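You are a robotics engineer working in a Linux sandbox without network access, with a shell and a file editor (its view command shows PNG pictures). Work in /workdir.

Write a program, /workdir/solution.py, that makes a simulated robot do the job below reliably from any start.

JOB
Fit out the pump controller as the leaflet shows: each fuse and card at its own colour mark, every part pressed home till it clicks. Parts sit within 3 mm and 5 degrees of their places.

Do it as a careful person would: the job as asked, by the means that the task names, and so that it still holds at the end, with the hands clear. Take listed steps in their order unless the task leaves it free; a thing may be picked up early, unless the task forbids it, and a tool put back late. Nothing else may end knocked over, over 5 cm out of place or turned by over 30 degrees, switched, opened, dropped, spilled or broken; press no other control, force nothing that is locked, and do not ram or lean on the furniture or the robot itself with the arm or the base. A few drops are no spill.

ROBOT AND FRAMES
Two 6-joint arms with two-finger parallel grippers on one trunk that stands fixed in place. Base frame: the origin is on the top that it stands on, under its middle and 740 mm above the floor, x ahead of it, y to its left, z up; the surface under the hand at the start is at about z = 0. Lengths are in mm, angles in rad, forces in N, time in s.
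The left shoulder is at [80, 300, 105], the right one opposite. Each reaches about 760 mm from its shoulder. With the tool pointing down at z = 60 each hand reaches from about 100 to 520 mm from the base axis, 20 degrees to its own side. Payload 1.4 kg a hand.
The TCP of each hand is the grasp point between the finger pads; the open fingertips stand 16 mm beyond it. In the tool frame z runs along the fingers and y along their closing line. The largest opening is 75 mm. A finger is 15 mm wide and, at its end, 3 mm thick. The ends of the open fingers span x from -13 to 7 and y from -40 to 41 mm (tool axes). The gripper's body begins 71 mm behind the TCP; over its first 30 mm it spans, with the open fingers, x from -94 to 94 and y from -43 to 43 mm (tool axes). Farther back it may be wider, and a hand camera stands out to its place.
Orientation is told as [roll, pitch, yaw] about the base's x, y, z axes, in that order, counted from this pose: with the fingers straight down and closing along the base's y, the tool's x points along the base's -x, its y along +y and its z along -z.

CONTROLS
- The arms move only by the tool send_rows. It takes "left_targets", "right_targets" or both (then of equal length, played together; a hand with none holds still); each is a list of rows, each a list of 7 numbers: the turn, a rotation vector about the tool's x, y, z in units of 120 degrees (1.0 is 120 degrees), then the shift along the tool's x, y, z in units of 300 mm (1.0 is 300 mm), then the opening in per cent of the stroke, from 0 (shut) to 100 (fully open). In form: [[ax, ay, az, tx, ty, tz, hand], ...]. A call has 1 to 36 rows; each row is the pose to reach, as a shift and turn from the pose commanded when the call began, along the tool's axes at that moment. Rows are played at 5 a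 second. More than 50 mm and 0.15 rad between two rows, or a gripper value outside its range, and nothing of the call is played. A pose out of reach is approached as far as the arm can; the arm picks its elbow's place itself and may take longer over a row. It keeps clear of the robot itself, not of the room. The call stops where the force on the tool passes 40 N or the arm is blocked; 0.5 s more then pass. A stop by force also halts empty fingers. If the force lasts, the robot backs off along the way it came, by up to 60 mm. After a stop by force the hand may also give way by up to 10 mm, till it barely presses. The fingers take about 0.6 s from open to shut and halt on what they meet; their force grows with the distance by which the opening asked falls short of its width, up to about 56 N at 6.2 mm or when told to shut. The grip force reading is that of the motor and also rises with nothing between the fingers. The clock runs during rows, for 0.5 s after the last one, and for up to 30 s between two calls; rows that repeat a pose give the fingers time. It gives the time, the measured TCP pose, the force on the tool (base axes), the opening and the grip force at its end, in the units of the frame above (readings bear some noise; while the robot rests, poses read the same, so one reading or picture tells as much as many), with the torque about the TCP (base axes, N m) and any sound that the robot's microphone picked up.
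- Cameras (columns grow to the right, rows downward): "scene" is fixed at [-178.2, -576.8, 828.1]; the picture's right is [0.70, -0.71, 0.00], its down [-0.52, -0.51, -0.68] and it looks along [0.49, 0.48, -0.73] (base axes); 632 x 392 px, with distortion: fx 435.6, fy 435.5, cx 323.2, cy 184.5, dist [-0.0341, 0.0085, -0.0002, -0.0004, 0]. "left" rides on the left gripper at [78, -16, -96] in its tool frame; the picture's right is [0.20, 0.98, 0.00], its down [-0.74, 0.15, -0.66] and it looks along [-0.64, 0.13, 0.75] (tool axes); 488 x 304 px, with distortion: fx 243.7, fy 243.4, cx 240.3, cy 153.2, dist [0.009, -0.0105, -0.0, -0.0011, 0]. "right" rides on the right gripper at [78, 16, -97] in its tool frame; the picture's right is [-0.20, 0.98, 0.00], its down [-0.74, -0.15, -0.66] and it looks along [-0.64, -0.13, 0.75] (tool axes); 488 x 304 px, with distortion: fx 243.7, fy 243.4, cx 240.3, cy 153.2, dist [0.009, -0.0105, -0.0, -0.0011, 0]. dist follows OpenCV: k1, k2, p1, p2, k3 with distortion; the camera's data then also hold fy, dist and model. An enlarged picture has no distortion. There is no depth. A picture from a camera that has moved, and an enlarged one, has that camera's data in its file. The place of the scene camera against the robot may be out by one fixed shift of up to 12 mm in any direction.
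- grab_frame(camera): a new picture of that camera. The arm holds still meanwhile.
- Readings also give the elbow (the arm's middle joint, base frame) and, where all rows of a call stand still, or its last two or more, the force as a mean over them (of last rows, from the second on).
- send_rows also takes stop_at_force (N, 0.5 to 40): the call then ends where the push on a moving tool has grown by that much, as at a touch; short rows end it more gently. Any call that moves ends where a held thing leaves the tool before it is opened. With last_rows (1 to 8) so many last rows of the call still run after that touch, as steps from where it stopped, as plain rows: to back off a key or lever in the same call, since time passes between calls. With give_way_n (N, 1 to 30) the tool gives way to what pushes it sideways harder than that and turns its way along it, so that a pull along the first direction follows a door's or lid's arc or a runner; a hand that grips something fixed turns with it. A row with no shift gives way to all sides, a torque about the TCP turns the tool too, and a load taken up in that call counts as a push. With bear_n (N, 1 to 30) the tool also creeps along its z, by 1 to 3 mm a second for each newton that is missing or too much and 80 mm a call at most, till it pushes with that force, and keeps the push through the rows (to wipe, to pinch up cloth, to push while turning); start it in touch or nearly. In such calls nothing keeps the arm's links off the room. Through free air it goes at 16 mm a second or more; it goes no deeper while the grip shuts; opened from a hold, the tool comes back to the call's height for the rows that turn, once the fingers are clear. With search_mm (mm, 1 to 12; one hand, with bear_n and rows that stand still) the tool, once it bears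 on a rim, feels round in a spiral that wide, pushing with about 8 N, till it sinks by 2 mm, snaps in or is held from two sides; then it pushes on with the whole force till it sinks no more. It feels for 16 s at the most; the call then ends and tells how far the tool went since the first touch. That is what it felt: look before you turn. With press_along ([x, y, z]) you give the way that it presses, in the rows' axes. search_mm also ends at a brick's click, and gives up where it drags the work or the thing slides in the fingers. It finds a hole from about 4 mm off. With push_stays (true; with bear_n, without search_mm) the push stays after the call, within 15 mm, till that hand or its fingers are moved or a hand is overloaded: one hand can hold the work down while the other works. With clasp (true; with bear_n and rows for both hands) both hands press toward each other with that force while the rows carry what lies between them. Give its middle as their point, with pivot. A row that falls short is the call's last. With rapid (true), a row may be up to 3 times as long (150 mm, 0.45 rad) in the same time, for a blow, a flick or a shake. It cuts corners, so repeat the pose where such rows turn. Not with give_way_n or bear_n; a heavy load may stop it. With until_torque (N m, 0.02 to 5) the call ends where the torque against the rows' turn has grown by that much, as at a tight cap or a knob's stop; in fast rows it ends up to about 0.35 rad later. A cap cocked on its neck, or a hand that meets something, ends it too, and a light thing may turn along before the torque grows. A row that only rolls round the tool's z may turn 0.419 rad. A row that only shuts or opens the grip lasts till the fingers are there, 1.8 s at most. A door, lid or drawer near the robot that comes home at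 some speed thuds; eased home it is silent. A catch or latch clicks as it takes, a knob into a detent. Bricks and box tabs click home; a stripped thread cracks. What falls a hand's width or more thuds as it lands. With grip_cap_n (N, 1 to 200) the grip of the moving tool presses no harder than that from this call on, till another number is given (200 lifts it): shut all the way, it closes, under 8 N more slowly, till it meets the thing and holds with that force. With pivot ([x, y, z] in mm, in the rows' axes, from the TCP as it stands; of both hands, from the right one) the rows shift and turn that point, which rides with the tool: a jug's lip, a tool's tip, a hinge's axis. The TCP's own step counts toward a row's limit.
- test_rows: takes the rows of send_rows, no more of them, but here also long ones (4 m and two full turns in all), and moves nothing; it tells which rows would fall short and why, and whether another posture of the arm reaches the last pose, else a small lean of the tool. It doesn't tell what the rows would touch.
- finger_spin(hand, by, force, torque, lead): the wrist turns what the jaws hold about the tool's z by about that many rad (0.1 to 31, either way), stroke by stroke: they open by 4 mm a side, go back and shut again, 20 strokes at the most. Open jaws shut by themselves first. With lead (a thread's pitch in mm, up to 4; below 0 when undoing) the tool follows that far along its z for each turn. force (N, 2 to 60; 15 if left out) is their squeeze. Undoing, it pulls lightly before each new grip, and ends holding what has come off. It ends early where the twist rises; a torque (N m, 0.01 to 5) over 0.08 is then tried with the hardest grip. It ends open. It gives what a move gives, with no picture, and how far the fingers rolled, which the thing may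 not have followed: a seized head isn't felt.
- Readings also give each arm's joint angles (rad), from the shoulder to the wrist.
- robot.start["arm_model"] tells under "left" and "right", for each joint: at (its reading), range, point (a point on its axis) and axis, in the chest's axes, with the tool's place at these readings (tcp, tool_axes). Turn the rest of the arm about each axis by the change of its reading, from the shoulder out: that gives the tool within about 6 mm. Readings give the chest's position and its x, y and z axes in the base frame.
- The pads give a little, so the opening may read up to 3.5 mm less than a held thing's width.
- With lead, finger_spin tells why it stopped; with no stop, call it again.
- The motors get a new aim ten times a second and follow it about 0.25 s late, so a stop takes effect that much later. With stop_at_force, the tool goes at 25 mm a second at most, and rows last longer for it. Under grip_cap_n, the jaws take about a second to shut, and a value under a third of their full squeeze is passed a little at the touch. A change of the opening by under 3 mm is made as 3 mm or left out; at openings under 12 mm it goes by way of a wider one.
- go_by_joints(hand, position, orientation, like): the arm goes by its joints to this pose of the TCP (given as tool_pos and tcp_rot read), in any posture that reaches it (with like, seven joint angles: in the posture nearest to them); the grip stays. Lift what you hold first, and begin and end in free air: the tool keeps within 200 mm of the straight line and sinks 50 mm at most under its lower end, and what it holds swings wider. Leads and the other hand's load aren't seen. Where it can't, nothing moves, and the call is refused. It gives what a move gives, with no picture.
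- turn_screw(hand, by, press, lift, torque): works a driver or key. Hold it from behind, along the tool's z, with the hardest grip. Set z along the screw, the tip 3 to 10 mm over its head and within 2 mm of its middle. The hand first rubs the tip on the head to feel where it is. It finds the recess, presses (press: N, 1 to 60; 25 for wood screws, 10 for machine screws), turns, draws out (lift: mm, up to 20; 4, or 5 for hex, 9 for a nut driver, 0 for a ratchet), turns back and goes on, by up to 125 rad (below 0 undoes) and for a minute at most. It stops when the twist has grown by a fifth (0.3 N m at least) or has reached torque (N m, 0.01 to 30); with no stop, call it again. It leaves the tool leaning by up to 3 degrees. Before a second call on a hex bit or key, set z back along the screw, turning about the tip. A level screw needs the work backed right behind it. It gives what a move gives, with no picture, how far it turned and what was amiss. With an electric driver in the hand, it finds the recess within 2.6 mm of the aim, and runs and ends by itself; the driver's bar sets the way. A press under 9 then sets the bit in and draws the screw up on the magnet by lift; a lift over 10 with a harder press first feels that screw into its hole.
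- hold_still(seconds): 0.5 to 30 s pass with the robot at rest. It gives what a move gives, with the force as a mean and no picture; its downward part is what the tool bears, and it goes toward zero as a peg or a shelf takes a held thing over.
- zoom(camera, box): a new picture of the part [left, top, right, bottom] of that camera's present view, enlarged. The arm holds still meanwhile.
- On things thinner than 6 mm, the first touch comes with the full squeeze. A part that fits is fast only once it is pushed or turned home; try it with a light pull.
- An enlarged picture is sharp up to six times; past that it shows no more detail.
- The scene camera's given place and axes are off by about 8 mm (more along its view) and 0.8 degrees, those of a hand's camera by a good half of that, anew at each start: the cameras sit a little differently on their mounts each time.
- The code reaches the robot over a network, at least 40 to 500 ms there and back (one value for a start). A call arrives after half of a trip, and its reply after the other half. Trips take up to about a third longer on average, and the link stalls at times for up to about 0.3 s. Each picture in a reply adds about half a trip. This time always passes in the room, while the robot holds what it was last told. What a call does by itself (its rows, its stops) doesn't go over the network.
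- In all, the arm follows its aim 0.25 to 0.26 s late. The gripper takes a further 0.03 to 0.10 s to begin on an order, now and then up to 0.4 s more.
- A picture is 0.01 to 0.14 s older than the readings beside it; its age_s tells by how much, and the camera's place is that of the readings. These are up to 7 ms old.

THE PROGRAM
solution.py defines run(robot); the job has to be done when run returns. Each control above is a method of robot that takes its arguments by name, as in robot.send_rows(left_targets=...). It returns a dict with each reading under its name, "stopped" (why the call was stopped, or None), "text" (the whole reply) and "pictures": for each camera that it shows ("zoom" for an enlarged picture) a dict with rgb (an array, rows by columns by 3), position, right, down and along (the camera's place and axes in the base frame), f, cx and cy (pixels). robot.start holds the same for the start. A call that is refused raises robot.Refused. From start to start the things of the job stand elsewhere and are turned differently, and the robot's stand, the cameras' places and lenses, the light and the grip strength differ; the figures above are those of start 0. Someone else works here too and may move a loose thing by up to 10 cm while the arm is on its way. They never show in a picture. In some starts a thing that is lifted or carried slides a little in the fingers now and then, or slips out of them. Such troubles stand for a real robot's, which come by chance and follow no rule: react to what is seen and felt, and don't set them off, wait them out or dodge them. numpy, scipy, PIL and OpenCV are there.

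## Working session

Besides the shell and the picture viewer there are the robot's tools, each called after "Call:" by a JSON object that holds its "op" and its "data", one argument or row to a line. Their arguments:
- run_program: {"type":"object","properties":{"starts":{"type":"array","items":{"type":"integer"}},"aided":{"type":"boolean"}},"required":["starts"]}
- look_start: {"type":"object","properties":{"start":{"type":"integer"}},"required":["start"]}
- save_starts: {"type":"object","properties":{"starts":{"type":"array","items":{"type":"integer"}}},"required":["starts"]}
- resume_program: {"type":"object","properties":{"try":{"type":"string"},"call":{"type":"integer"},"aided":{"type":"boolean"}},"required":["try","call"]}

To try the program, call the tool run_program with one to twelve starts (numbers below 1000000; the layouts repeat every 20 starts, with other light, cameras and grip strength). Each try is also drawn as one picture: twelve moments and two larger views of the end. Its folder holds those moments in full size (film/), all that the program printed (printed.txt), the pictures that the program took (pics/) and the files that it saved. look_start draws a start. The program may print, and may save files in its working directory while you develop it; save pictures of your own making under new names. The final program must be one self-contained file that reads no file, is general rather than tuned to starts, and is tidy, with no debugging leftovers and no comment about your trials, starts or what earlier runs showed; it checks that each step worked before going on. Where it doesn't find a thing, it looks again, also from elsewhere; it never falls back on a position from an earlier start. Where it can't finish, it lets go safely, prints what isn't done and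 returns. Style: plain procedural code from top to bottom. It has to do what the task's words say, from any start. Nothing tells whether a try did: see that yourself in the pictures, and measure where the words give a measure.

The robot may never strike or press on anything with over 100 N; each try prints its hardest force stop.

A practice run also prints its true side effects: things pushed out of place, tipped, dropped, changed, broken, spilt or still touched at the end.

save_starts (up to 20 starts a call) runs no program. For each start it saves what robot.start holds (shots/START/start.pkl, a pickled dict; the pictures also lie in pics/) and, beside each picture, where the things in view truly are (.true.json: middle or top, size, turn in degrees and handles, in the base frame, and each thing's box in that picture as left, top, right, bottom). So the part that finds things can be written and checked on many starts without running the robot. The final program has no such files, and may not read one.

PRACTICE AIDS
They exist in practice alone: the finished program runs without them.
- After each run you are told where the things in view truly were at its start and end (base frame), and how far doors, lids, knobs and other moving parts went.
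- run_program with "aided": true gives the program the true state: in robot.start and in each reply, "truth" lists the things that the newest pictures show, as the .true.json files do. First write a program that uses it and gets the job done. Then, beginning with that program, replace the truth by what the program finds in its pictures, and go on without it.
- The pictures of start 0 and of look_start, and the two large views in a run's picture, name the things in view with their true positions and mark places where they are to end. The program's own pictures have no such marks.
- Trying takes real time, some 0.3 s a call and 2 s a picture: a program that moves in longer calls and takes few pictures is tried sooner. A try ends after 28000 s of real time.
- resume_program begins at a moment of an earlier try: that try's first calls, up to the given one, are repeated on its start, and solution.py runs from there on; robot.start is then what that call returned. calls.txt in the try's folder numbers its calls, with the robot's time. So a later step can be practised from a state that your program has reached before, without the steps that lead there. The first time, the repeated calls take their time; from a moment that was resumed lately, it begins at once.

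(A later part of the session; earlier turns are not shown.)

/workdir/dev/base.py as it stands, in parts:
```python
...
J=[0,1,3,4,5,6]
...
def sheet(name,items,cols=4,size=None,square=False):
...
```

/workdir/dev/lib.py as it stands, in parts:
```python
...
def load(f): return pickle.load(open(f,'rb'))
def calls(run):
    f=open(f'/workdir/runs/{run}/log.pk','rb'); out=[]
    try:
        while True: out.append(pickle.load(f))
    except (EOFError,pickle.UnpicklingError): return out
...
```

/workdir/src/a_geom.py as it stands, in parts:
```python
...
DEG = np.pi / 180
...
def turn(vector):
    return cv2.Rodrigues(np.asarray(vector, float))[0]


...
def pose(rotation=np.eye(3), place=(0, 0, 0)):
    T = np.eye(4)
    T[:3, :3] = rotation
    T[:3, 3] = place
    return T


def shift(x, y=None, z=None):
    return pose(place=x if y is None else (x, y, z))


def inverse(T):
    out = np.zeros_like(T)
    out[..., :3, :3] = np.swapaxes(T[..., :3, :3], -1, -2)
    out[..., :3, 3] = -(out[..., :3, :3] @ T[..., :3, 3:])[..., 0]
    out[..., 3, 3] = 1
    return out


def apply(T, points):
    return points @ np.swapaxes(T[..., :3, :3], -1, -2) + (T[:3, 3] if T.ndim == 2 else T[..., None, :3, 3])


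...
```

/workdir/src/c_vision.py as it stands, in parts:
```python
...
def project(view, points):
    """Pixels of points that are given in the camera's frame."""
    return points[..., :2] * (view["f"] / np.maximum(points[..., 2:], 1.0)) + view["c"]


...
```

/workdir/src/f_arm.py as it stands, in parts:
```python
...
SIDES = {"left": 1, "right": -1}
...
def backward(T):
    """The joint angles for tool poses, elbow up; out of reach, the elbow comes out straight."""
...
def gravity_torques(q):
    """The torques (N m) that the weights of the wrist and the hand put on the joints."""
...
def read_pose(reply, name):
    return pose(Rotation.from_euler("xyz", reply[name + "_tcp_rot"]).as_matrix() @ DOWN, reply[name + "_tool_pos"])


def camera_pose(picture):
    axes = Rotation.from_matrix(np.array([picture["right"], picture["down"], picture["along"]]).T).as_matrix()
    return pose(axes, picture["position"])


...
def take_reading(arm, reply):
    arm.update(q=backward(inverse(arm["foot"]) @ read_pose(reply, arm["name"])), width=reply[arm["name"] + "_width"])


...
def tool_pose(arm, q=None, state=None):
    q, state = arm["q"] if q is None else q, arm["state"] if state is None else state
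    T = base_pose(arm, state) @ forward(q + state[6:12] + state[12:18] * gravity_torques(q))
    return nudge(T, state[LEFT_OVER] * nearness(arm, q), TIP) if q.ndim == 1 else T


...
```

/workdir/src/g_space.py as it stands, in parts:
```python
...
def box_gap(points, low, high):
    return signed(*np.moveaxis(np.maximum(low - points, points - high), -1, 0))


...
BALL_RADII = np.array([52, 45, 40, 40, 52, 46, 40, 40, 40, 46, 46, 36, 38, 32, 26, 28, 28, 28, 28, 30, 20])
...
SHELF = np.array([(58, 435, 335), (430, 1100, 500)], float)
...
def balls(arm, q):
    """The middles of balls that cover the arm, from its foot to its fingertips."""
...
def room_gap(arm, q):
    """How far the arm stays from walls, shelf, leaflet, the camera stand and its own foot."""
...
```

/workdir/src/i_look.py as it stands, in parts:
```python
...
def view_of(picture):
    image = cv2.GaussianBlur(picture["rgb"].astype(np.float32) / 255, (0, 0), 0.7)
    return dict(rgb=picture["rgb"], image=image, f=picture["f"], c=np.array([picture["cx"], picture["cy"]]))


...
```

```bash
cd /workdir && f(){ grep -E "^ *[0-9]+ +[0-9.]+ p" runs/011_start$1/notes.txt | grep -v -E " fix | mount | hover |cwd| seen " | sed -E "s/\{'score.*//; s/np.float64//g; s/\['stops so far[^]]*\]//; s/\{[^}]*\} None//; s/ +/ /g; s/([0-9]\.[0-9]{2})[0-9]+/\1/g" | cut -d' ' -f2,5- | cut -c1-170; }; echo; f 7 | tail -n +56; echo ---8; f 8; echo ---27; f 27
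```

```text
127 shut 10.40 51.90
129 in hand 0.42 41 [ 0.22 -1.28 0.37] [-0.28 0.14 -0.03] 
132 in hand 0.42 41 [-0.03 -0.07 -0.04] [0.05 0.01 0.07] 
135 settled 0.31
136 bear 5 rot [-0.05 -0.1 0.1 ] pos [-0.19 -0.03 5.48] [3.1, -2.7, 5.7] 10.40 [] 
137 bear 12 rot [-0.66 -0.78 0.18] pos [-0.18 -0.02 2.44] [1.7, -3.2, 10.8] 10.40 [] 
138 bear 20 rot [-0.84 -2.58 -0.07] pos [-0.44 -0.11 -1.89] [-2.1, -2.1, 18.0] 10.40 ['heard: snap'] 
139 bear 30 rot [-0.99 -3.64 -0.17] pos [-0.81 0.32 -4.22] [-5.7, -1.2, 26.6] 10.40 [] 
141 in hand 0.50 40 [ 0.56 0.42 -0.07] [ 0.14 0.06 -0.09] 
142 STOPPED stopped in row 1 (left hand): the force on the tool passed its limit at 40 N (the readings are from after the stop); the commanded pose is now the measured on
142 open rot [-0.18 -3.25 -0.38] pos [ 1.89 -0.32 -15.33] [0.7, -1.1, 1.6] 20.50 {'stops so far': '1, the hardest at 40 N'} stopped in row 1 (left hand): the force on the
144 RESULT red card bear (0, 0, 0) 0.17 [-3.72 -3.07 -0.4 ] [-1.52 -0.41 -4.08]
146 found cooler 1.53 0.52 [-0. -0.13 0.99]
146 grasp left 1.42 21.90 0.98 [ 0. 3.9 11.98] [1. 0. 0.]
147 STOPPED stopped in row 14 (left hand): the arm was blocked (arm near the robot's body); the commanded pose is now the measured one
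149 again 0.00 0.04 ((0.0), (1.52e-13))
151 at grasp 74.45
152 shut 0.00 38.20 
153 shut 0.00 38.10
155 in hand 0.20 21 [-0.14 0.07 0.19] [ 0.36 -0.16 0.24] 
158 in hand 0.08 334 [ 0.1 0.46 -0.25] [ 0.19 -0.05 0.09] 
166 settled 0.74
167 search rot [-0.15 0.01 0.4 ] pos [ 0.43 2.69 -68.65] [-0.3, 0.7, 0.4] 0.00 
169 in hand 0.00 0 [ 0. 0. -0.] [-0. 0. 0.] 
170 open rot [-0.24 -0.02 0.09] pos [ 0.51 1.23 -69.63] [-0.3, -0.1, 0.2] 28.10 
172 RESULT cooler search (0, 0, 0) 0.00 [-0.18 0.04 0.21] [ 0.54 1.71 -68.63]
172 cpu 19.80 wall 519.67 MB 350.79
---8
30 found converter 2.53 0.60 [-0.01 -0.04 1. ]
30 grasp left 1.07 24.80 0.92 [ 0. 7.25 20.63] [1. 0. 0.]
32 again 2.13 0.56 ((1.02), (1.70))
35 at grasp 0.12
36 shut 23.90 54.80 ]
37 shut 23.90 54.90
39 in hand 0.45 134 [ 0.07 -0.44 0.53] [-1.46 0.16 0.33] 
42 in hand 0.43 136 [ 0.18 -1. 0.24] [ 0.02 -0.05 -0.27] 
50 settled 1.10
51 STOPPED stopped in row 5 (left hand): it sank and bears again, or is held from two sides; the commanded pose is now the measured one
51 search rot [-0.11 0.5 -0.35] pos [-0.35 -0.62 -1.07] [-2.5, 1.2, -0.3] 23.90 ['the left tool went since the first touch: [-0.6, -0.1, -6.0]', 'heard: snap', 'stopped i
53 in hand 0.52 138 [-0.06 -0.77 -0.27] [-0.33 0.08 0.25] 
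54 open rot [-1.25 0.08 0.01] pos [ 0.9 -2.88 -1.5 ] [0.0, -0.6, 0.4] 30.90 [] 
56 RESULT converter search (0, 0, 0) 0.63 [ 0.1 0.69 -0.02] [-0.03 -0.01 0.77]
58 found processor 2.52 0.58 [-0.01 0.02 1. ]
58 grasp left 0.86 38.00 0.74 [ 1. -1.6 22.89] [0. 1. 0.]
60 again 2.67 0.59 ((0.51), (1.26))
62 at grasp 0.48
63 shut 36.80 55.20 ]
64 shut 36.80 55.20
66 in hand 0.56 235 [-0.34 0.16 -0.3 ] [-0.36 0.35 0.76] 
69 in hand 0.59 236 [-0.31 -0.05 -0.17] [-0.01 0.02 0.01] 
77 settled 1.37
78 push rot [-0.25 -0.26 0.11] pos [ 1.17 -1.22 10.62] [-0.1, 0.1, -0.4] 36.80 [] 
79 push rot [-0.35 -0.32 0.11] pos [ 1.43 -1.68 8.49] [0.3, -0.1, 0.6] 36.80 [] 
80 push rot [-0.47 -0.33 0.11] pos [ 1.54 -1.95 7.95] [1.7, -2.1, 4.8] 36.80 [] 
81 push rot [-0.47 -0.32 -0. ] pos [ 1.17 -2.14 7.65] [2.7, -1.9, 8.8] 36.80 [] 
82 push rot [-0.51 -0.45 -0.01] pos [ 0.95 -2.46 6.93] [4.0, -0.7, 12.2] 36.80 [] 
83 push rot [-1. -0.88 -0.01] pos [ 0.97 -2.7 6.18] [2.2, -0.9, 16.5] 36.80 [] 
84 push rot [-1.43 -1.31 -0.02] pos [ 0.8 -2.92 5.24] [2.4, -0.1, 21.5] 36.80 [] 
86 in hand 0.63 226 [-0.88 1.18 -0.09] [-0.06 0.16 -0.14] 
87 open rot [-1.49 -0.31 0.02] pos [ 1.85 -6.94 3.26] [0.4, 1.1, 18.8] 43.90 [] 
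89 RESULT processor plain (0, 0, 0) 0.24 [ 4.33 -4.84 1.45] [ 0.97 -2.42 6.45]
91 found relay 2.07 0.41 [ 0.07 0.11 -0.99]
91 no grasp
93 found cooler 1.89 0.64 [-0.03 -0.01 1. ]
93 grasp left 1.03 38.05 0.87 [ 1. 0. 25.48] [0. 1. 0.]
96 again 1.66 0.36 ((0.90), (4.36))
100 at grasp 6.77
101 shut 44.70 54.50 : [-13.0, -277.0, 350.9]
102 shut 44.70 55.20
104 in hand 0.16 318 [ 0.41 2.94 -0.37] [ 0.7 0.56 -0.29] 
107 in hand 0.13 322 [0.01 0.72 0.54] [0.01 0.09 0.27] 
115 settled 0.82
116 search rot [-0.42 -1.18 0.36] pos [ 0.19 -3.85 -21. ] [2.0, -0.7, 11.6] 44.70 ['the left tool went since the first touch: [-0.1, -0.5, -2.4]'] 
118 in hand 0.02 1 [-0. 0.01 -0. ] [-0.01 -0.01 0. ] 
119 open rot [-0.43 -1.05 0.37] pos [ 0.12 -3.98 -21.11] [0.4, 1.4, 9.6] 45.10 [] 
121 RESULT cooler search (0, 0, 0) 0.00 [-0.42 -1.17 0.36] [ 0.07 -3.82 -21. ]
121 cpu 15.45 wall 445.74 MB 341.15
---27
30 found converter 2.59 0.67 [-0. -0.02 1. ]
30 no grasp
32 found wireless 0.87 0.55 [ 0. -0.02 1. ]
32 grasp left 1.17 14.80 0.68 [ 1. 0. 21.1] [0. 1. 0.]
34 again 1.39 0.62 ((1.04), (2.09))
36 at grasp 0.52
37 shut 13.80 52.00 
38 shut 13.80 52.30
40 in hand 0.49 97 [ 0.12 -0.34 -0.23] [-0.97 0.29 0.03] 
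43 in hand 0.45 102 [0.01 0.12 0.08] [ 0.47 -0.09 -0.68] 
51 settled 1.18
52 push rot [-0.18 -0.08 -0.09] pos [ 0.64 -0.44 11.04] [0.1, 0.2, 0.4] 13.80 [] 
53 push rot [-0.29 -0.2 -0.09] pos [ 0.9 -0.84 8.84] [-0.3, 0.1, -0.9] 13.80 [] 
54 push rot [-0.46 -0.36 -0.21] pos [ 0.97 -1.38 7.64] [1.9, -1.5, 4.2] 13.80 [] 
55 push rot [-0.74 -0.59 -0.22] pos [ 0.55 -1.77 7.35] [1.6, -3.2, 7.8] 13.80 [] 
56 push rot [-1.25 -0.87 -0.23] pos [ 0.63 -1.87 7.18] [1.6, -1.5, 10.0] 13.80 [] 
57 push rot [-1.65 -0.87 -0.19] pos [ 0.41 -1.93 6.81] [1.6, -2.4, 14.1] 13.80 [] 
58 push rot [-2.85 -0.86 -0.21] pos [-0.25 -2.13 6.41] [0.6, 0.4, 17.5] 13.80 [] 
60 in hand 0.53 103 [-0.42 -0.88 0.25] [-0.43 -0.03 0.13] 
61 open rot [-3.23 -1.75 -0.34] pos [ 1.69 -4.82 5.99] [1.1, 1.6, 17.3] 20.80 [] 
63 RESULT wireless plain (0, 0, 0) 0.55 [ 0.15 -1.53 -0.93] [ 1.14 -1.55 6.48]
65 found processor 1.85 0.51 [0.02 0.03 1. ]
65 grasp left 1.40 22.00 0.96 [ 0. -0.93 19.89] [1. 0. 0.]
67 again 2.66 0.65 ((0.24), (1.11))
71 at grasp 1.33
72 shut 21.10 52.50 
73 shut 20.80 52.70
75 in hand 0.60 181 [ 0.3 -0.4 0. ] [0.18 0.12 0.65] 
78 in hand 0.53 181 [ 0.04 -0.08 0.08] [ 0.03 0.02 -0.03] 
81 settled 0.21
82 bear 5 rot [ 0.06 -0.14 0.01] pos [0.36 0.44 5.86] [1.9, -2.0, 5.8] 20.80 [] 
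83 bear 12 rot [-0.21 -0.53 0.12] pos [ 0.24 -0.03 4.57] [2.1, -4.0, 11.8] 20.80 [] 
84 bear 20 rot [-0.88 -1.16 -0.01] pos [ 0.14 -0.55 -0.9 ] [0.8, -4.2, 19.7] 20.80 ['heard: snap'] 
85 bear 30 rot [-1.26 -1.61 -0.01] pos [-0.95 0.77 -3.56] [-1.6, -2.4, 29.4] 20.80 [] 
87 in hand 0.52 182 [ 0.17 1.42 -0.03] [-0.02 0.02 -0.09] 
88 open rot [-0.11 -2.63 0. ] pos [ 2.67 0.43 -2.87] [-2.3, -0.5, 27.1] 28.10 [] 
90 RESULT processor bear (0, 0, 0) 0.30 [-1.97 2.4 -0.5 ] [-0.34 0.43 -3.77]
91 STOPPED stopped in row 6 (left hand): the held thing left the tool; the commanded pose is now the measured one
93 found red card 1.60 0.52 [-0.09 -0.03 1. ]
93 grasp left 1.37 10.90 0.92 [ 0. 7.07 26.7 ] [1. 0. 0.]
95 again 2.21 0.51 ((2.60), (2.63))
99 at grasp 0.25
100 shut 11.40 51.80 
101 shut 11.40 52.20
103 in hand 0.25 38 [-0.62 -0.31 -0.78] [ 0.14 -0.42 0.03] 
106 in hand 0.38 39 [-0.79 -0.85 0.14] [-0.22 -0.15 -0.03] 
114 settled 4.78
115 search rot [-0.67 -0.73 -0.87] pos [ 1.63 0.41 15.55] [-0.4, -0.3, 10.1] 11.20 ['the left tool went since the first touch: [0.7, 0.4, -0.2]'] 
117 in hand 0.41 38 [ 0.53 -1.21 -0.12] [-0.41 -0.06 -0.06] 
118 open rot [ 1.09 3.01 -0.63] pos [-6.1 9.82 -7.76] [0.3, 0.6, 1.1] 17.20 [] 
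120 RESULT red card search (0, 0, 0) 0.07 [-1.81 0.26 1.95] [ 1.33 -0.3 15.6 ]
122 found yellow fuse 2.08 0.64 [0.12 0.04 0.99]
122 grasp right 1.41 5.05 0.93 [ 0. -1.53 16.6 ] [-1. -0. -0.]
125 again 0.82 0.29 ((0.32), (2.60))
129 at grasp 1.23
130 shut 4.20 52.20 
131 shut 4.20 52.10
133 in hand 0.24 10 [-0.01 -0.77 0.02] [-0.57 0.05 -0.28] 
136 in hand 0.28 10 [ 0.02 -0.1 -0.02] [-0.05 -0.02 -0.03] 
144 settled 2.09
145 push rot [-0.01 -0.14 -0.09] pos [ 0.31 0.13 12.06] [0.3, 0.6, 11.8] 4.20 [] 
146 push rot [-0.14 -0.25 -0.08] pos [ 0.18 0.27 11.77] [-0.3, 0.0, 12.9] 4.20 [] 
147 push rot [-0.03 -0.43 -0.14] pos [ 0.44 0.2 11.54] [0.1, 1.6, 17.2] 4.20 [] 
148 push rot [-0.28 -0.82 -0.08] pos [ 0.72 -0.12 11.05] [-0.2, 1.3, 19.2] 4.20 [] 
149 push rot [-0.2 -1.46 0.03] pos [ 0.6 -0.13 10.27] [-2.1, 1.6, 23.2] 4.20 [] 
150 push rot [-0.5 -1.74 0.16] pos [ 0.05 -0.68 9.11] [-2.1, 0.3, 26.6] 4.20 [] 
151 push rot [-0.9 -1.61 0.06] pos [-0.97 -2.1 4.42] [-4.9, 0.3, 30.5] 4.20 [] 
153 in hand 0.42 7 [-0.11 -0.24 0.11] [-0.07 0.24 0.07] 
154 STOPPED stopped in row 1 (right hand): the force on the tool passed its limit at 40 N (the readings are from after the stop); the commanded pose is now the measured o
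154 open rot [-0.67 -1.53 -0.34] pos [ 0.36 2.61 -7.03] [0.4, 0.5, 1.3] 11.20 {'stops so far': '1, the hardest at 40 N'} stopped in row 1 (right hand): the force on the t
156 RESULT yellow fuse plain (0, 0, 0) 0.39 [-1.48 -1.56 0.17] [-2.29 -3. 4.21]
158 found cooler 1.44 0.67 [0.02 0.01 1. ]
158 grasp left 1.38 21.90 0.98 [ 0. 3.9 13.48] [1. 0. 0.]
160 STOPPED stopped in row 6 (left hand): the arm was blocked (arm near the robot's body); the commanded pose is now the measured one
162 again 2.14 0.64 ((1.10), (2.81))
164 at grasp 47.30
165 shut 0.00 40.50 left joints allow a turn about the tool's z of: [0.52, -0.87]
166 shut 0.00 40.20
168 in hand 0.19 35 [-0.05 -0.67 -0.4 ] [ 1.19 -0.45 0.46] 
171 in hand 0.13 288 [-0.14 -0.62 -0.27] [-0.45 -0.18 -0.29] 
179 settled 0.63
180 bear 5 rot [-0.26 -0.29 0.07] pos [ -0.43 0.87 -24.89] [-0.3, -0.4, -0.1] 0.00 
181 bear 12 rot [-0.59 -0.52 -0.04] pos [ -0.88 0.87 -43.71] [-0.7, -2.3, 10.2] 0.00 
182 bear 20 rot [-1.02 -1.48 -0.04] pos [ 0.38 -0.03 -44.94] [-1.9, -2.3, 19.0] 0.00 
183 bear 30 rot [-1.58 -2.38 -0.14] pos [ 0.16 0.16 -47.42] [-5.2, -1.2, 27.5] 0.00 
185 in hand 0.00 0 [ 0. 0. -0.] [ 0. -0. 0.] 
186 open rot [-1.51 -4.75 -0.22] pos [ 15.24 0.18 -47.15] [-1.8, 0.9, 27.7] 27.80 
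188 RESULT cooler bear (0, 0, 0) 0.00 [-1.58 -2.38 -0.14] [ -0.09 0.33 -47.43]
188 cpu 19.87 wall 573.57 MB 338.36
```

```bash
cd /workdir && grep -E " fix |STOPPED" runs/011_start27/notes.txt | cut -c1-130 | tail -n +7 | head -32; cd dev; cat > t.py <<'EOF'
exec(open("lib.py").read())
for run,ns in (('011_start18',(29,30,31)),('011_start7',(147,)),('011_start27',(160,))):
    L=calls(run); J=load(sorted(glob.glob(f'../runs/{run}/job_*.pk'))[0]); arm=J['arms']['left']
    for n in ns:
        take_reading(arm,L[n][2]); q=arm['q']; B=balls(arm,q); print(run,n,q,room_gap(arm,q),tool_pose(arm)[:3,3],L[n][2]['left_contact_force'])
        if '18' in run: print(np.c_[B,BALL_RADII,box_gap(B,*SHELF)-BALL_RADII][3:11])
        else: own=np.linalg.norm(B[11:,None]-B[None,:4],axis=-1)-BALL_RADII[11:,None]-BALL_RADII[:4]; print(own.T)
EOF
python t.py
```

```text
  30   67.6 p13 fix left True 0.68 502 14.27 [ 0.77 -0.13  0.04] [-0.65  2.51  1.67]
  32   71.6 p14 fix left True 0.78 83 11.73 [-0.04  0.03  0.23] [-0.35 -0.01  0.05]
  34   76.1 p15 fix left True 0.71 379 4.76 [0.19 0.13 0.12] [0.7  1.78 0.76]
  42   87.1 p17 fix left True 0.67 895 3.78 [-0.57  0.26 -0.18] [-1.69 -1.65 -0.42]
  45   89.0 p19 fix left True 0.65 542 1.51 [ 0.    0.02 -0.01] [ 0.07 -0.02 -0.25]
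  59  105.0 p20 fix left False 0.15 532 1.71 [ 0.01 -0.   -0.01] [ 0.12 -0.   -0.01]
  63  108.7 p22 fix left True 0.63 635 1.79 [ 0.04  0.03 -0.08] [-0.09 -0.09 -0.08]
  65  114.9 p23 fix left True 0.63 305 7.12 [ 0.07 -0.15  0.12] [0.46 0.42 0.46]
  67  122.5 p24 fix left True 0.67 246 3.70 [ 0.05  0.05 -0.15] [-0.58  0.57 -1.06]
  77  134.7 p26 fix left True 0.72 660 3.29 [0.   0.04 0.1 ] [ 1.26  0.95 -0.29]
  80  136.5 p28 fix left True 0.69 529 1.62 [-0.03  0.02  0.  ] [-0.13 -0.12  0.14]
  86  149.7 p29 fix left False 0.30 514 1.75 [ 0.03 -0.01  0.03] [-0.27  0.05 -0.06]
  90  153.3 p31 fix left True 0.69 645 1.32 [0.02 0.13 0.02] [ 0.08  0.36 -0.86]
  91  155.8 p31 STOPPED stopped in row 6 (left hand): the held thing left the tool; the commanded pose is now the measured one
  93  157.0 p32 fix left False 0.17 670 3.60 [ 0.45 -0.19  0.13] [0.6  1.76 0.18]
  95  160.2 p33 fix left False 0.13 680 2.72 [ 0.13 -0.02 -0.1 ] [ 0.31  0.3  -0.14]
 105  171.3 p35 fix left False 0.20 519 3.49 [ 0.01  0.11 -0.12] [-0.6  -0.04 -0.12]
 108  173.0 p37 fix left False 0.23 386 4.85 [-0.04  0.05 -0.18] [-0.56 -0.07  0.09]
 116  196.1 p38 fix left False 0.23 385 4.83 [-0.03 -0.11 -0.16] [ 0.62  0.02 -0.54]
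 120  200.0 p40 fix left False 0.22 590 3.37 [-0.07 -0.31  0.08] [ 0.56 -0.34  0.67]
 122  202.1 p41 fix right False 0.35 401 18.28 [-0.03 -0.31 -0.2 ] [-0.64  0.36  1.56]
 125  211.9 p42 fix right True 0.62 752 7.72 [ 0.03  0.23 -0.11] [0.56 1.14 0.46]
 135  223.0 p44 fix right True 0.72 768 3.78 [-0.03 -0.07 -0.46] [ 0.33  1.66 -1.11]
 138  225.1 p46 fix right True 0.69 598 1.47 [ 0.04  0.07 -0.07] [-0.24 -0.29  0.05]
 152  241.1 p47 fix right False 0.17 564 1.33 [-0.   -0.01  0.  ] [0.17 0.   0.07]
 154  242.5 p48 STOPPED stopped in row 1 (right hand): the force on the tool passed its limit at 40 N (the readings are from after
 156  244.1 p49 fix right True 0.65 523 2.14 [-0.05  0.05 -0.13] [ 0.61 -1.09  0.28]
 158  246.3 p50 fix left False 0.05 119 7.21 [-0.   -0.02  0.  ] [0.1  0.02 0.05]
 160  254.0 p50 STOPPED stopped in row 6 (left hand): the arm was blocked (arm near the robot's body); the commanded pose is now t
 162  255.5 p51 fix left False 0.11 239 4.40 [-0.22  0.06 -0.14] [ 0.02 -0.99 -0.57]
 170  267.0 p53 fix left False 0.26 683 3.86 [ 0.25 -0.18  0.46] [ 0.87  0.66 -1.15]
 173  268.7 p55 fix left False 0.22 529 5.31 [ 0.17 -0.32  0.47] [ 1.59  0.45 -1.66]
011_start18 29 [-0.03 -1.77  1.49  1.63 -0.1   0.39] 36.57238521274968 [-50.   478.05 196.37] [-1.4, -0.2, 0.7]
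[[-285.06  449.46  274.49   40.    308.36]
 [-302.8   448.81  362.47   52.    308.8 ]
 [-306.5   448.11  422.02   46.    318.5 ]
 [-245.35  446.14  425.68   40.    263.35]
 [-184.2   444.17  429.33   40.    202.2 ]
 [-123.05  442.2   432.98   40.    141.05]
 [ -61.91  440.23  436.64   46.     73.91]
 [ -24.57  439.99  368.95   46.     36.57]]
011_start18 30 [-0.05 -1.74  1.44  1.73 -0.13  0.47] 36.67300079124108 [-59.37 480.85 205.72] [-0.5, 0.8, 0.0]
[[-280.43  449.49  275.36   40.    303.65]
 [-295.78  449.07  363.79   52.    301.78]
 [-301.13  448.53  423.22   46.    313.13]
 [-240.16  445.3   428.56   40.    258.16]
 [-179.19  442.07  433.9    40.    197.19]
 [-118.22  438.83  439.24   40.    136.22]
 [ -57.25  435.6   444.59   46.     69.25]
 [ -24.67  434.88  374.49   46.     36.67]]
011_start18 31 [-0.07 -1.72  1.39  1.8  -0.14  0.52] 36.37820840678518 [-65.96 482.3  213.22] [0.5, 0.8, 2.1]
[[-276.37  449.35  276.01   40.    299.53]
 [-289.62  449.01  364.79   52.    295.62]
 [-296.2   448.63  424.09   46.    308.2 ]
 [-235.4   444.5   430.69   40.    253.4 ]
 [-174.61  440.36  437.28   40.    192.61]
 [-113.82  436.23  443.88   40.    131.82]
 [ -53.02  432.1   450.48   46.     65.06]
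 [ -24.29  431.18  378.72   46.     36.38]]
011_start7 147 [ 0.29 -2.22  2.11  1.62 -0.1  -0.65] 24.085255417002244 [-178.45  364.08  100.89] [-0.2, -0.1, 0.0]
[[125.85 104.72  80.67  90.61 103.98 119.08  62.9   81.89  51.78  36.11]
 [ 74.62  56.72  36.67  39.06  62.51  79.32  13.59  38.06  15.75  12.09]
 [ 84.05  82.3   18.6   41.52 102.28 123.65  49.94  79.11  78.9   90.59]
 [129.41 138.92  64.65  95.82 166.12 187.8  120.42 146.77 156.46 173.64]]
011_start27 160 [ 0.41 -2.11  2.19  1.52 -0.03 -0.65] 16.568632055572678 [-175.47  364.82   71.41] [-0.3, -0.2, -0.2]
[[108.97  88.77  69.39  76.03  87.68 106.31  46.45  70.28  40.55  29.14]
 [ 61.92  47.08  27.22  27.47  55.07  75.61   4.57  35.16  17.87  22.36]
 [ 81.56  83.79  20.72  42.88 106.58 128.56  56.85  86.09  90.05 105.48]
 [134.73 146.97  74.67 104.85 176.4  197.26 132.84 157.77 170.39 189.63]]
```

View /workdir/runs/011_start18/film.png

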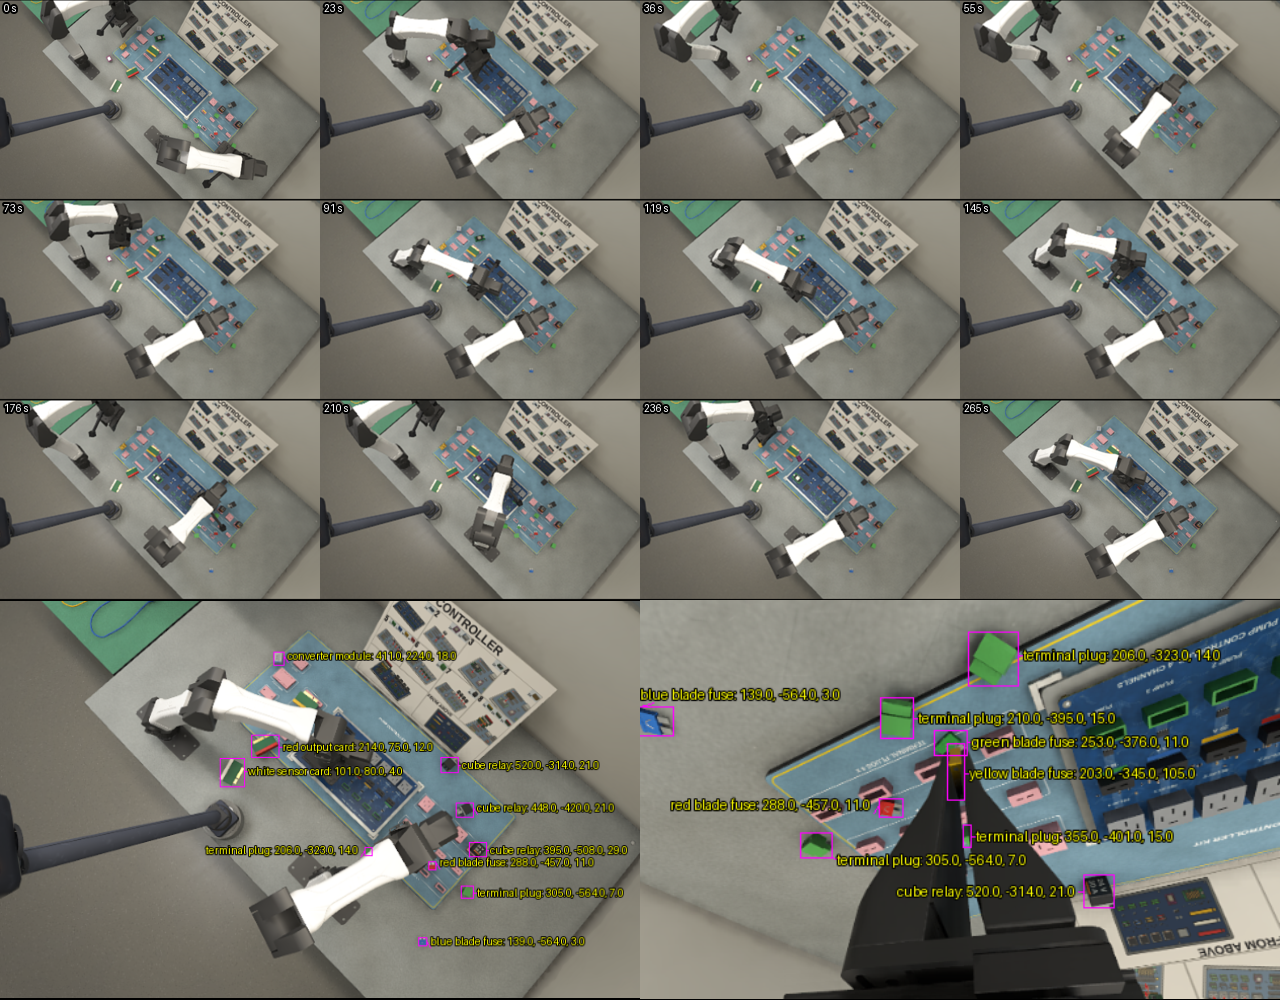

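```bash
cd /workdir/dev && cat > t.py <<'EOF'
exec(open("lib.py").read())
YM={18:-150,4:-250,7:-50,9:-100}
ims=[]
for s in (18,4,7,9):
    st=load(f'../shots/{s}/start.pkl'); p=st['pictures']['scene']; v=view_of(p); C=shift(-330,-YM[s],0)@camera_pose(p)
    im=cv2.resize(p['rgb'][:200,:400],None,fx=2,fy=2,interpolation=cv2.INTER_CUBIC)
    for P,c in (((73,450,354),(255,0,0)),((-25,440,369),(255,255,0)),((-62,440,437),(0,255,255))):
        u=project(v,apply(inverse(C),np.array(P,float)))*2; cv2.circle(im,tuple(int(a) for a in u),4,c,1); print(s,u/2)
    ims.append((s,im))
sheet('../v/a.png',ims,2)
EOF
python t.py
```

```text
18 [225.79 -51.68]
18 [190.97 -23.55]
18 [162.97 -37.23]
4 [103.29 233.84]
4 [151.89 251.69]
4 [158.47 239.07]
7 [  0.25 187.32]
7 [ 13.28 240.83]
7 [-11.11 250.1 ]
9 [135.12 186.48]
9 [180.34 201.12]
9 [189.59 183.64]
```

View /workdir/v/a.png

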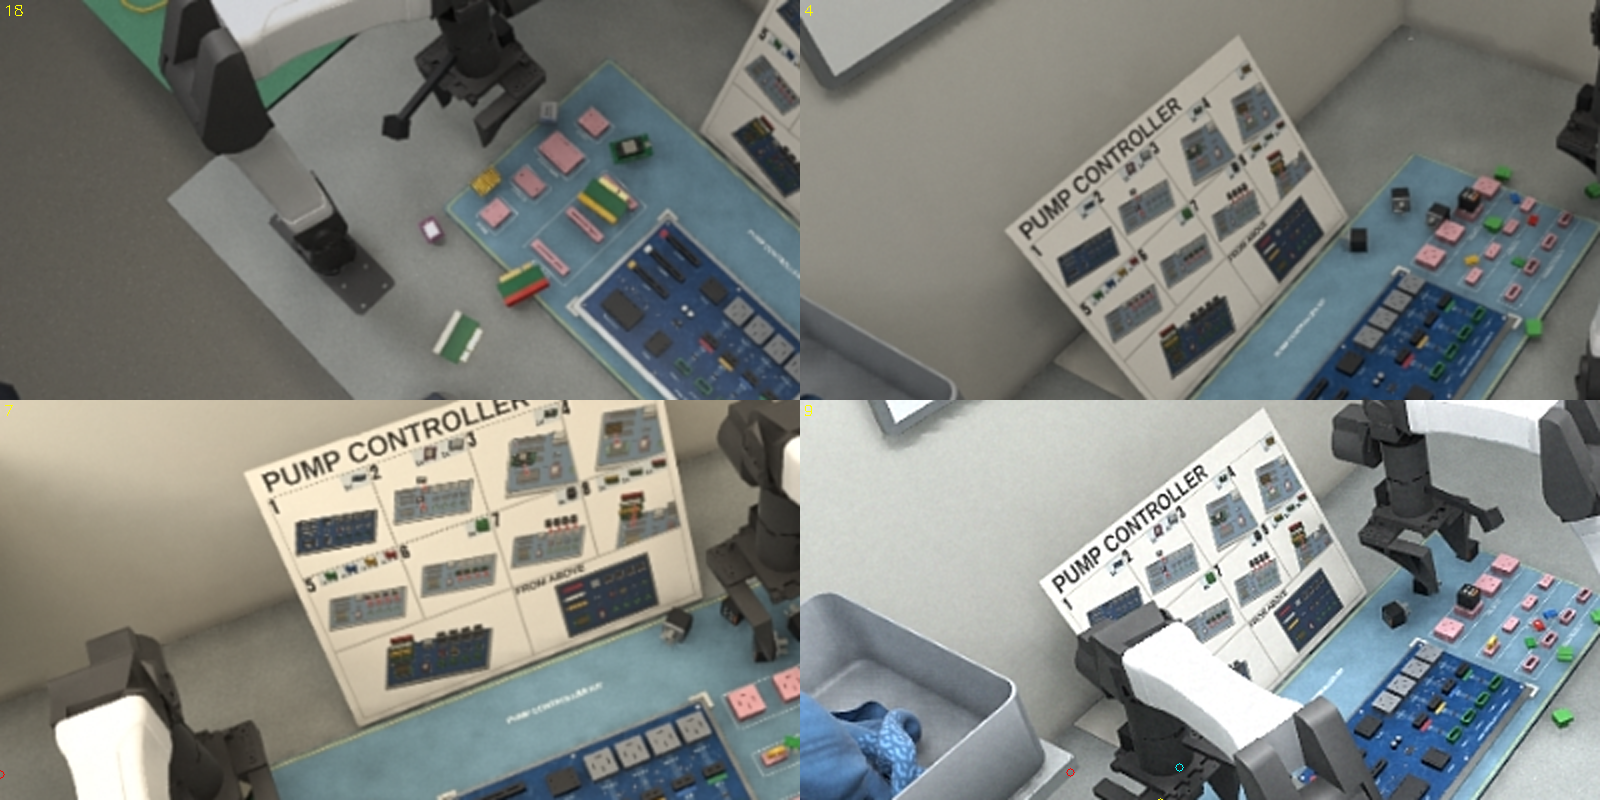

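```bash
cd /workdir/dev && cat > t.py <<'EOF'
exec(open("lib.py").read())
for run in ('010_start2','010_start4','010_start8','010_start12'):
  L=calls(run)
  for h in SIDES:
    foot=shift(60,300*SIDES[h],0); aim=read_pose(L[0],h); q0=backward(inverse(foot)@aim); D=[]; first=True
    for n,k,r in L[1:]:
        if n!='send_rows' or h+'_targets' not in k: continue
        R=np.array(k[h+'_targets']); P=aim@np.array([np.eye(4)]+[pose(turn(x[:3]*120*DEG),x[3:6]*300) for x in R]); Q=backward(inverse(foot)@P)
        aim=P[-1]; q=backward(inverse(foot)@read_pose(r,h))
        if r['stopped']: aim=read_pose(r,h); continue
        D.append(np.r_[Q[-1]-q,Q[-1]-Q[max(0,len(Q)-4)],gravity_torques(q),len(R)])
    D=np.array(D); out=[]
    for j in range(6):
        m=np.abs(D[:,6+j])>.03; A=np.c_[np.sign(D[m,6+j]),np.ones(m.sum()),D[m,12+j],D[m,6+j]]; c=np.linalg.lstsq(A,D[m,j]*1e3,rcond=None)[0]; out.append('d%5.1f g%5.1f v%5.1f r%4.1f'%(c[0],c[2],c[3],np.std(A@c-D[m,j]*1e3)))
    print(run,h,len(D),' | '.join(out))
EOF
python t.py; grep settle ../runs/010_start8/notes.txt | head -20 | cut -c1-150
```

```text
010_start2 left 54 d  3.8 g  0.0 v -4.9 r11.2 | d  1.7 g -0.3 v 12.5 r 3.3 | d -3.1 g -1.0 v 24.9 r 6.1 | d  0.7 g -1.3 v -8.7 r 3.3 | d  6.2 g  0.7 v-27.8 r 6.6 | d  4.9 g 76.5 v -8.0 r 5.9
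010_start2 right 78 d  0.7 g  0.0 v  8.5 r 1.9 | d 29.3 g 10.9 v-218.5 r65.4 | d 86.5 g 74.6 v-236.2 r140.9 | d 88.1 g-58.9 v-506.8 r98.9 | d  5.0 g -0.1 v-12.2 r 2.0 | d  0.9 g-107.9 v  3.2 r 2.4
010_start4 left 29 d  2.3 g  0.0 v -5.3 r 3.3 | d -0.9 g -0.5 v 43.9 r 4.0 | d -5.9 g  7.9 v 48.2 r 6.3 | d  3.5 g-17.0 v-62.5 r 4.1 | d  1.6 g -2.4 v 17.7 r 2.8 | d  2.6 g-205.2 v -5.4 r 2.8
010_start4 right 101 d  1.7 g  0.0 v  4.5 r 3.8 | d  5.1 g -0.5 v -4.3 r 3.8 | d  0.2 g -5.3 v 20.8 r 5.2 | d -1.3 g  2.4 v 40.1 r 5.0 | d  3.0 g -1.9 v -0.9 r 2.1 | d  2.4 g -2.9 v  2.5 r 4.3
010_start8 left 44 d  1.2 g  0.0 v  3.2 r 3.5 | d  7.3 g -2.2 v -0.5 r 8.9 | d 14.0 g  3.2 v-100.3 r21.2 | d  2.8 g-20.6 v-31.0 r26.3 | d  7.3 g -3.0 v-28.5 r 6.8 | d  2.2 g-327.3 v -4.4 r 4.9
010_start8 right 87 d  1.5 g  0.0 v  5.0 r 3.2 | d  2.9 g -0.9 v 12.3 r 3.3 | d  2.0 g  0.9 v -1.1 r 5.1 | d -0.8 g -0.1 v 24.0 r 3.4 | d  3.2 g -1.5 v -9.1 r 2.3 | d  1.2 g-32.3 v  9.7 r 3.8
010_start12 left 43 d  1.0 g  0.0 v  5.2 r 3.1 | d  2.3 g  0.1 v  8.0 r 3.0 | d  0.9 g  2.5 v 12.3 r 3.7 | d  3.7 g -4.2 v-10.9 r 3.0 | d  3.1 g  3.1 v-11.7 r 1.4 | d  3.0 g-71.2 v  3.0 r 3.2
010_start12 right 92 d 78.4 g  0.0 v-339.1 r182.7 | d  6.5 g  2.0 v-86.4 r41.4 | d  2.8 g 29.3 v 26.3 r28.2 | d 17.0 g  4.9 v-84.2 r45.3 | d 40.0 g -3.5 v-254.5 r29.2 | d 24.6 g-1581.4 v-97.3 r48.0
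 154  299.2 p70 settle 0 0 [ 0.13  0.08 -0.08 -2.36  0.09  1.78] [-0.73 11.28 -6.38 -2.82  1.76 -2.16]
 155  300.3 p70 settle 0 1 [ 0.02 -0.04 -0.19 -0.9   0.72 -0.8 ] [ 2.    3.6  -7.68  3.59  0.52 -1.4 ]
 156  301.3 p70 settle 0 2 [ 0.02  0.08 -0.19  0.72 -0.09 -0.91] [ 0.76 -1.39 -1.68  4.52 -0.13 -2.64]
 157  302.4 p70 settle 0 3 [ 0.02 -0.04 -0.08  0.5  -0.19 -0.81] [ 0.36 -2.68 -0.09  2.26  0.52 -1.04]
 158  303.4 p70 settle 0 4 [ 0.02 -0.17  0.44  0.18  0.61 -0.19] [ 1.65 -3.16  2.51 -2.19  1.22  9.26]
 160  305.8 p70 settle 1 0 [ 0.02 -0.05 -0.08  0.38 -0.08  0.15] [ 0.64 -2.01  2.89 -1.55  0.63 -0.75]
 161  306.8 p70 settle 1 1 [ 0.13  0.06  0.03  0.7  -0.31  0.04] [ 0.7  -1.2   1.82  1.17  1.86  1.29]
 162  307.9 p70 settle 1 2 [ 0.02 -0.05 -0.02 -0.42  0.22 -0.05] [ 0.67  1.08 -1.65 -0.15  0.63  0.28]
 163  309.0 p70 settle 1 3 [ 0.02 -0.05 -0.02 -0.42  0.22 -0.05] [ 0.67  1.08 -1.65 -0.15  0.63  0.28]
 164  310.1 p70 settle 1 4 [ 0.02 -0.05 -0.02 -0.71  0.13  0.05] [ 0.1   2.09 -2.48 -0.31  0.63 -0.29]
 166  312.4 p70 settle 2 0 [ 0.02 -0.04 -0.02  1.44  0.12  0.69] [ 1.99 -5.45  9.28 -4.34  0.48  1.59]
 167  313.5 p70 settle 2 1 [ 0.02 -0.04 -0.02 -0.16  0.64 -0.51] [ 2.02  0.74 -3.04  1.79  0.48  1.62]
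 168  314.6 p70 settle 2 2 [ 0.02 -0.04 -0.02 -0.16  0.64 -0.51] [ 2.02  0.74 -3.04  1.79  0.48  1.62]
 169  315.6 p70 settle 2 3 [ 0.02 -0.03 -0.02 -0.25 -0.07 -0.21] [-0.11  0.41 -1.44  0.61  0.47 -0.51]
 170  316.7 p70 settle 2 4 [ 0.02 -0.03 -0.02 -0.25 -0.17 -0.21] [-0.4   0.3  -1.31  0.6   0.47 -0.8 ]
 172  319.0 p70 settle 3 0 [ 0.17  0.32  0.03  0.17 -0.89  1.6 ] [-1.79  4.81  1.47  0.05  1.32 -1.23]
 173  320.1 p70 settle 3 1 [ 0.12  0.21 -0.08 -0.26 -0.17  1.  ] [ 0.01  5.04 -1.54  0.63  1.02 -1.42]
 174  321.1 p70 settle 3 2 [ 0.01  0.2  -0.08  0.54 -0.15 -0.18] [-0.24  1.28 -1.67  3.88 -0.88 -1.65]
 175  322.2 p70 settle 3 3 [-0.25 -0.6   0.15 -0.82 -0.07 -2.48] [-1.91 -8.82 -0.89 -1.77 -1.07  0.73]
 176  323.3 p70 settle 3 4 [-0.14 -0.55  0.09 -0.13  0.9  -2.08] [ 2.57 -8.71  0.67 -2.    0.54  4.19]
```

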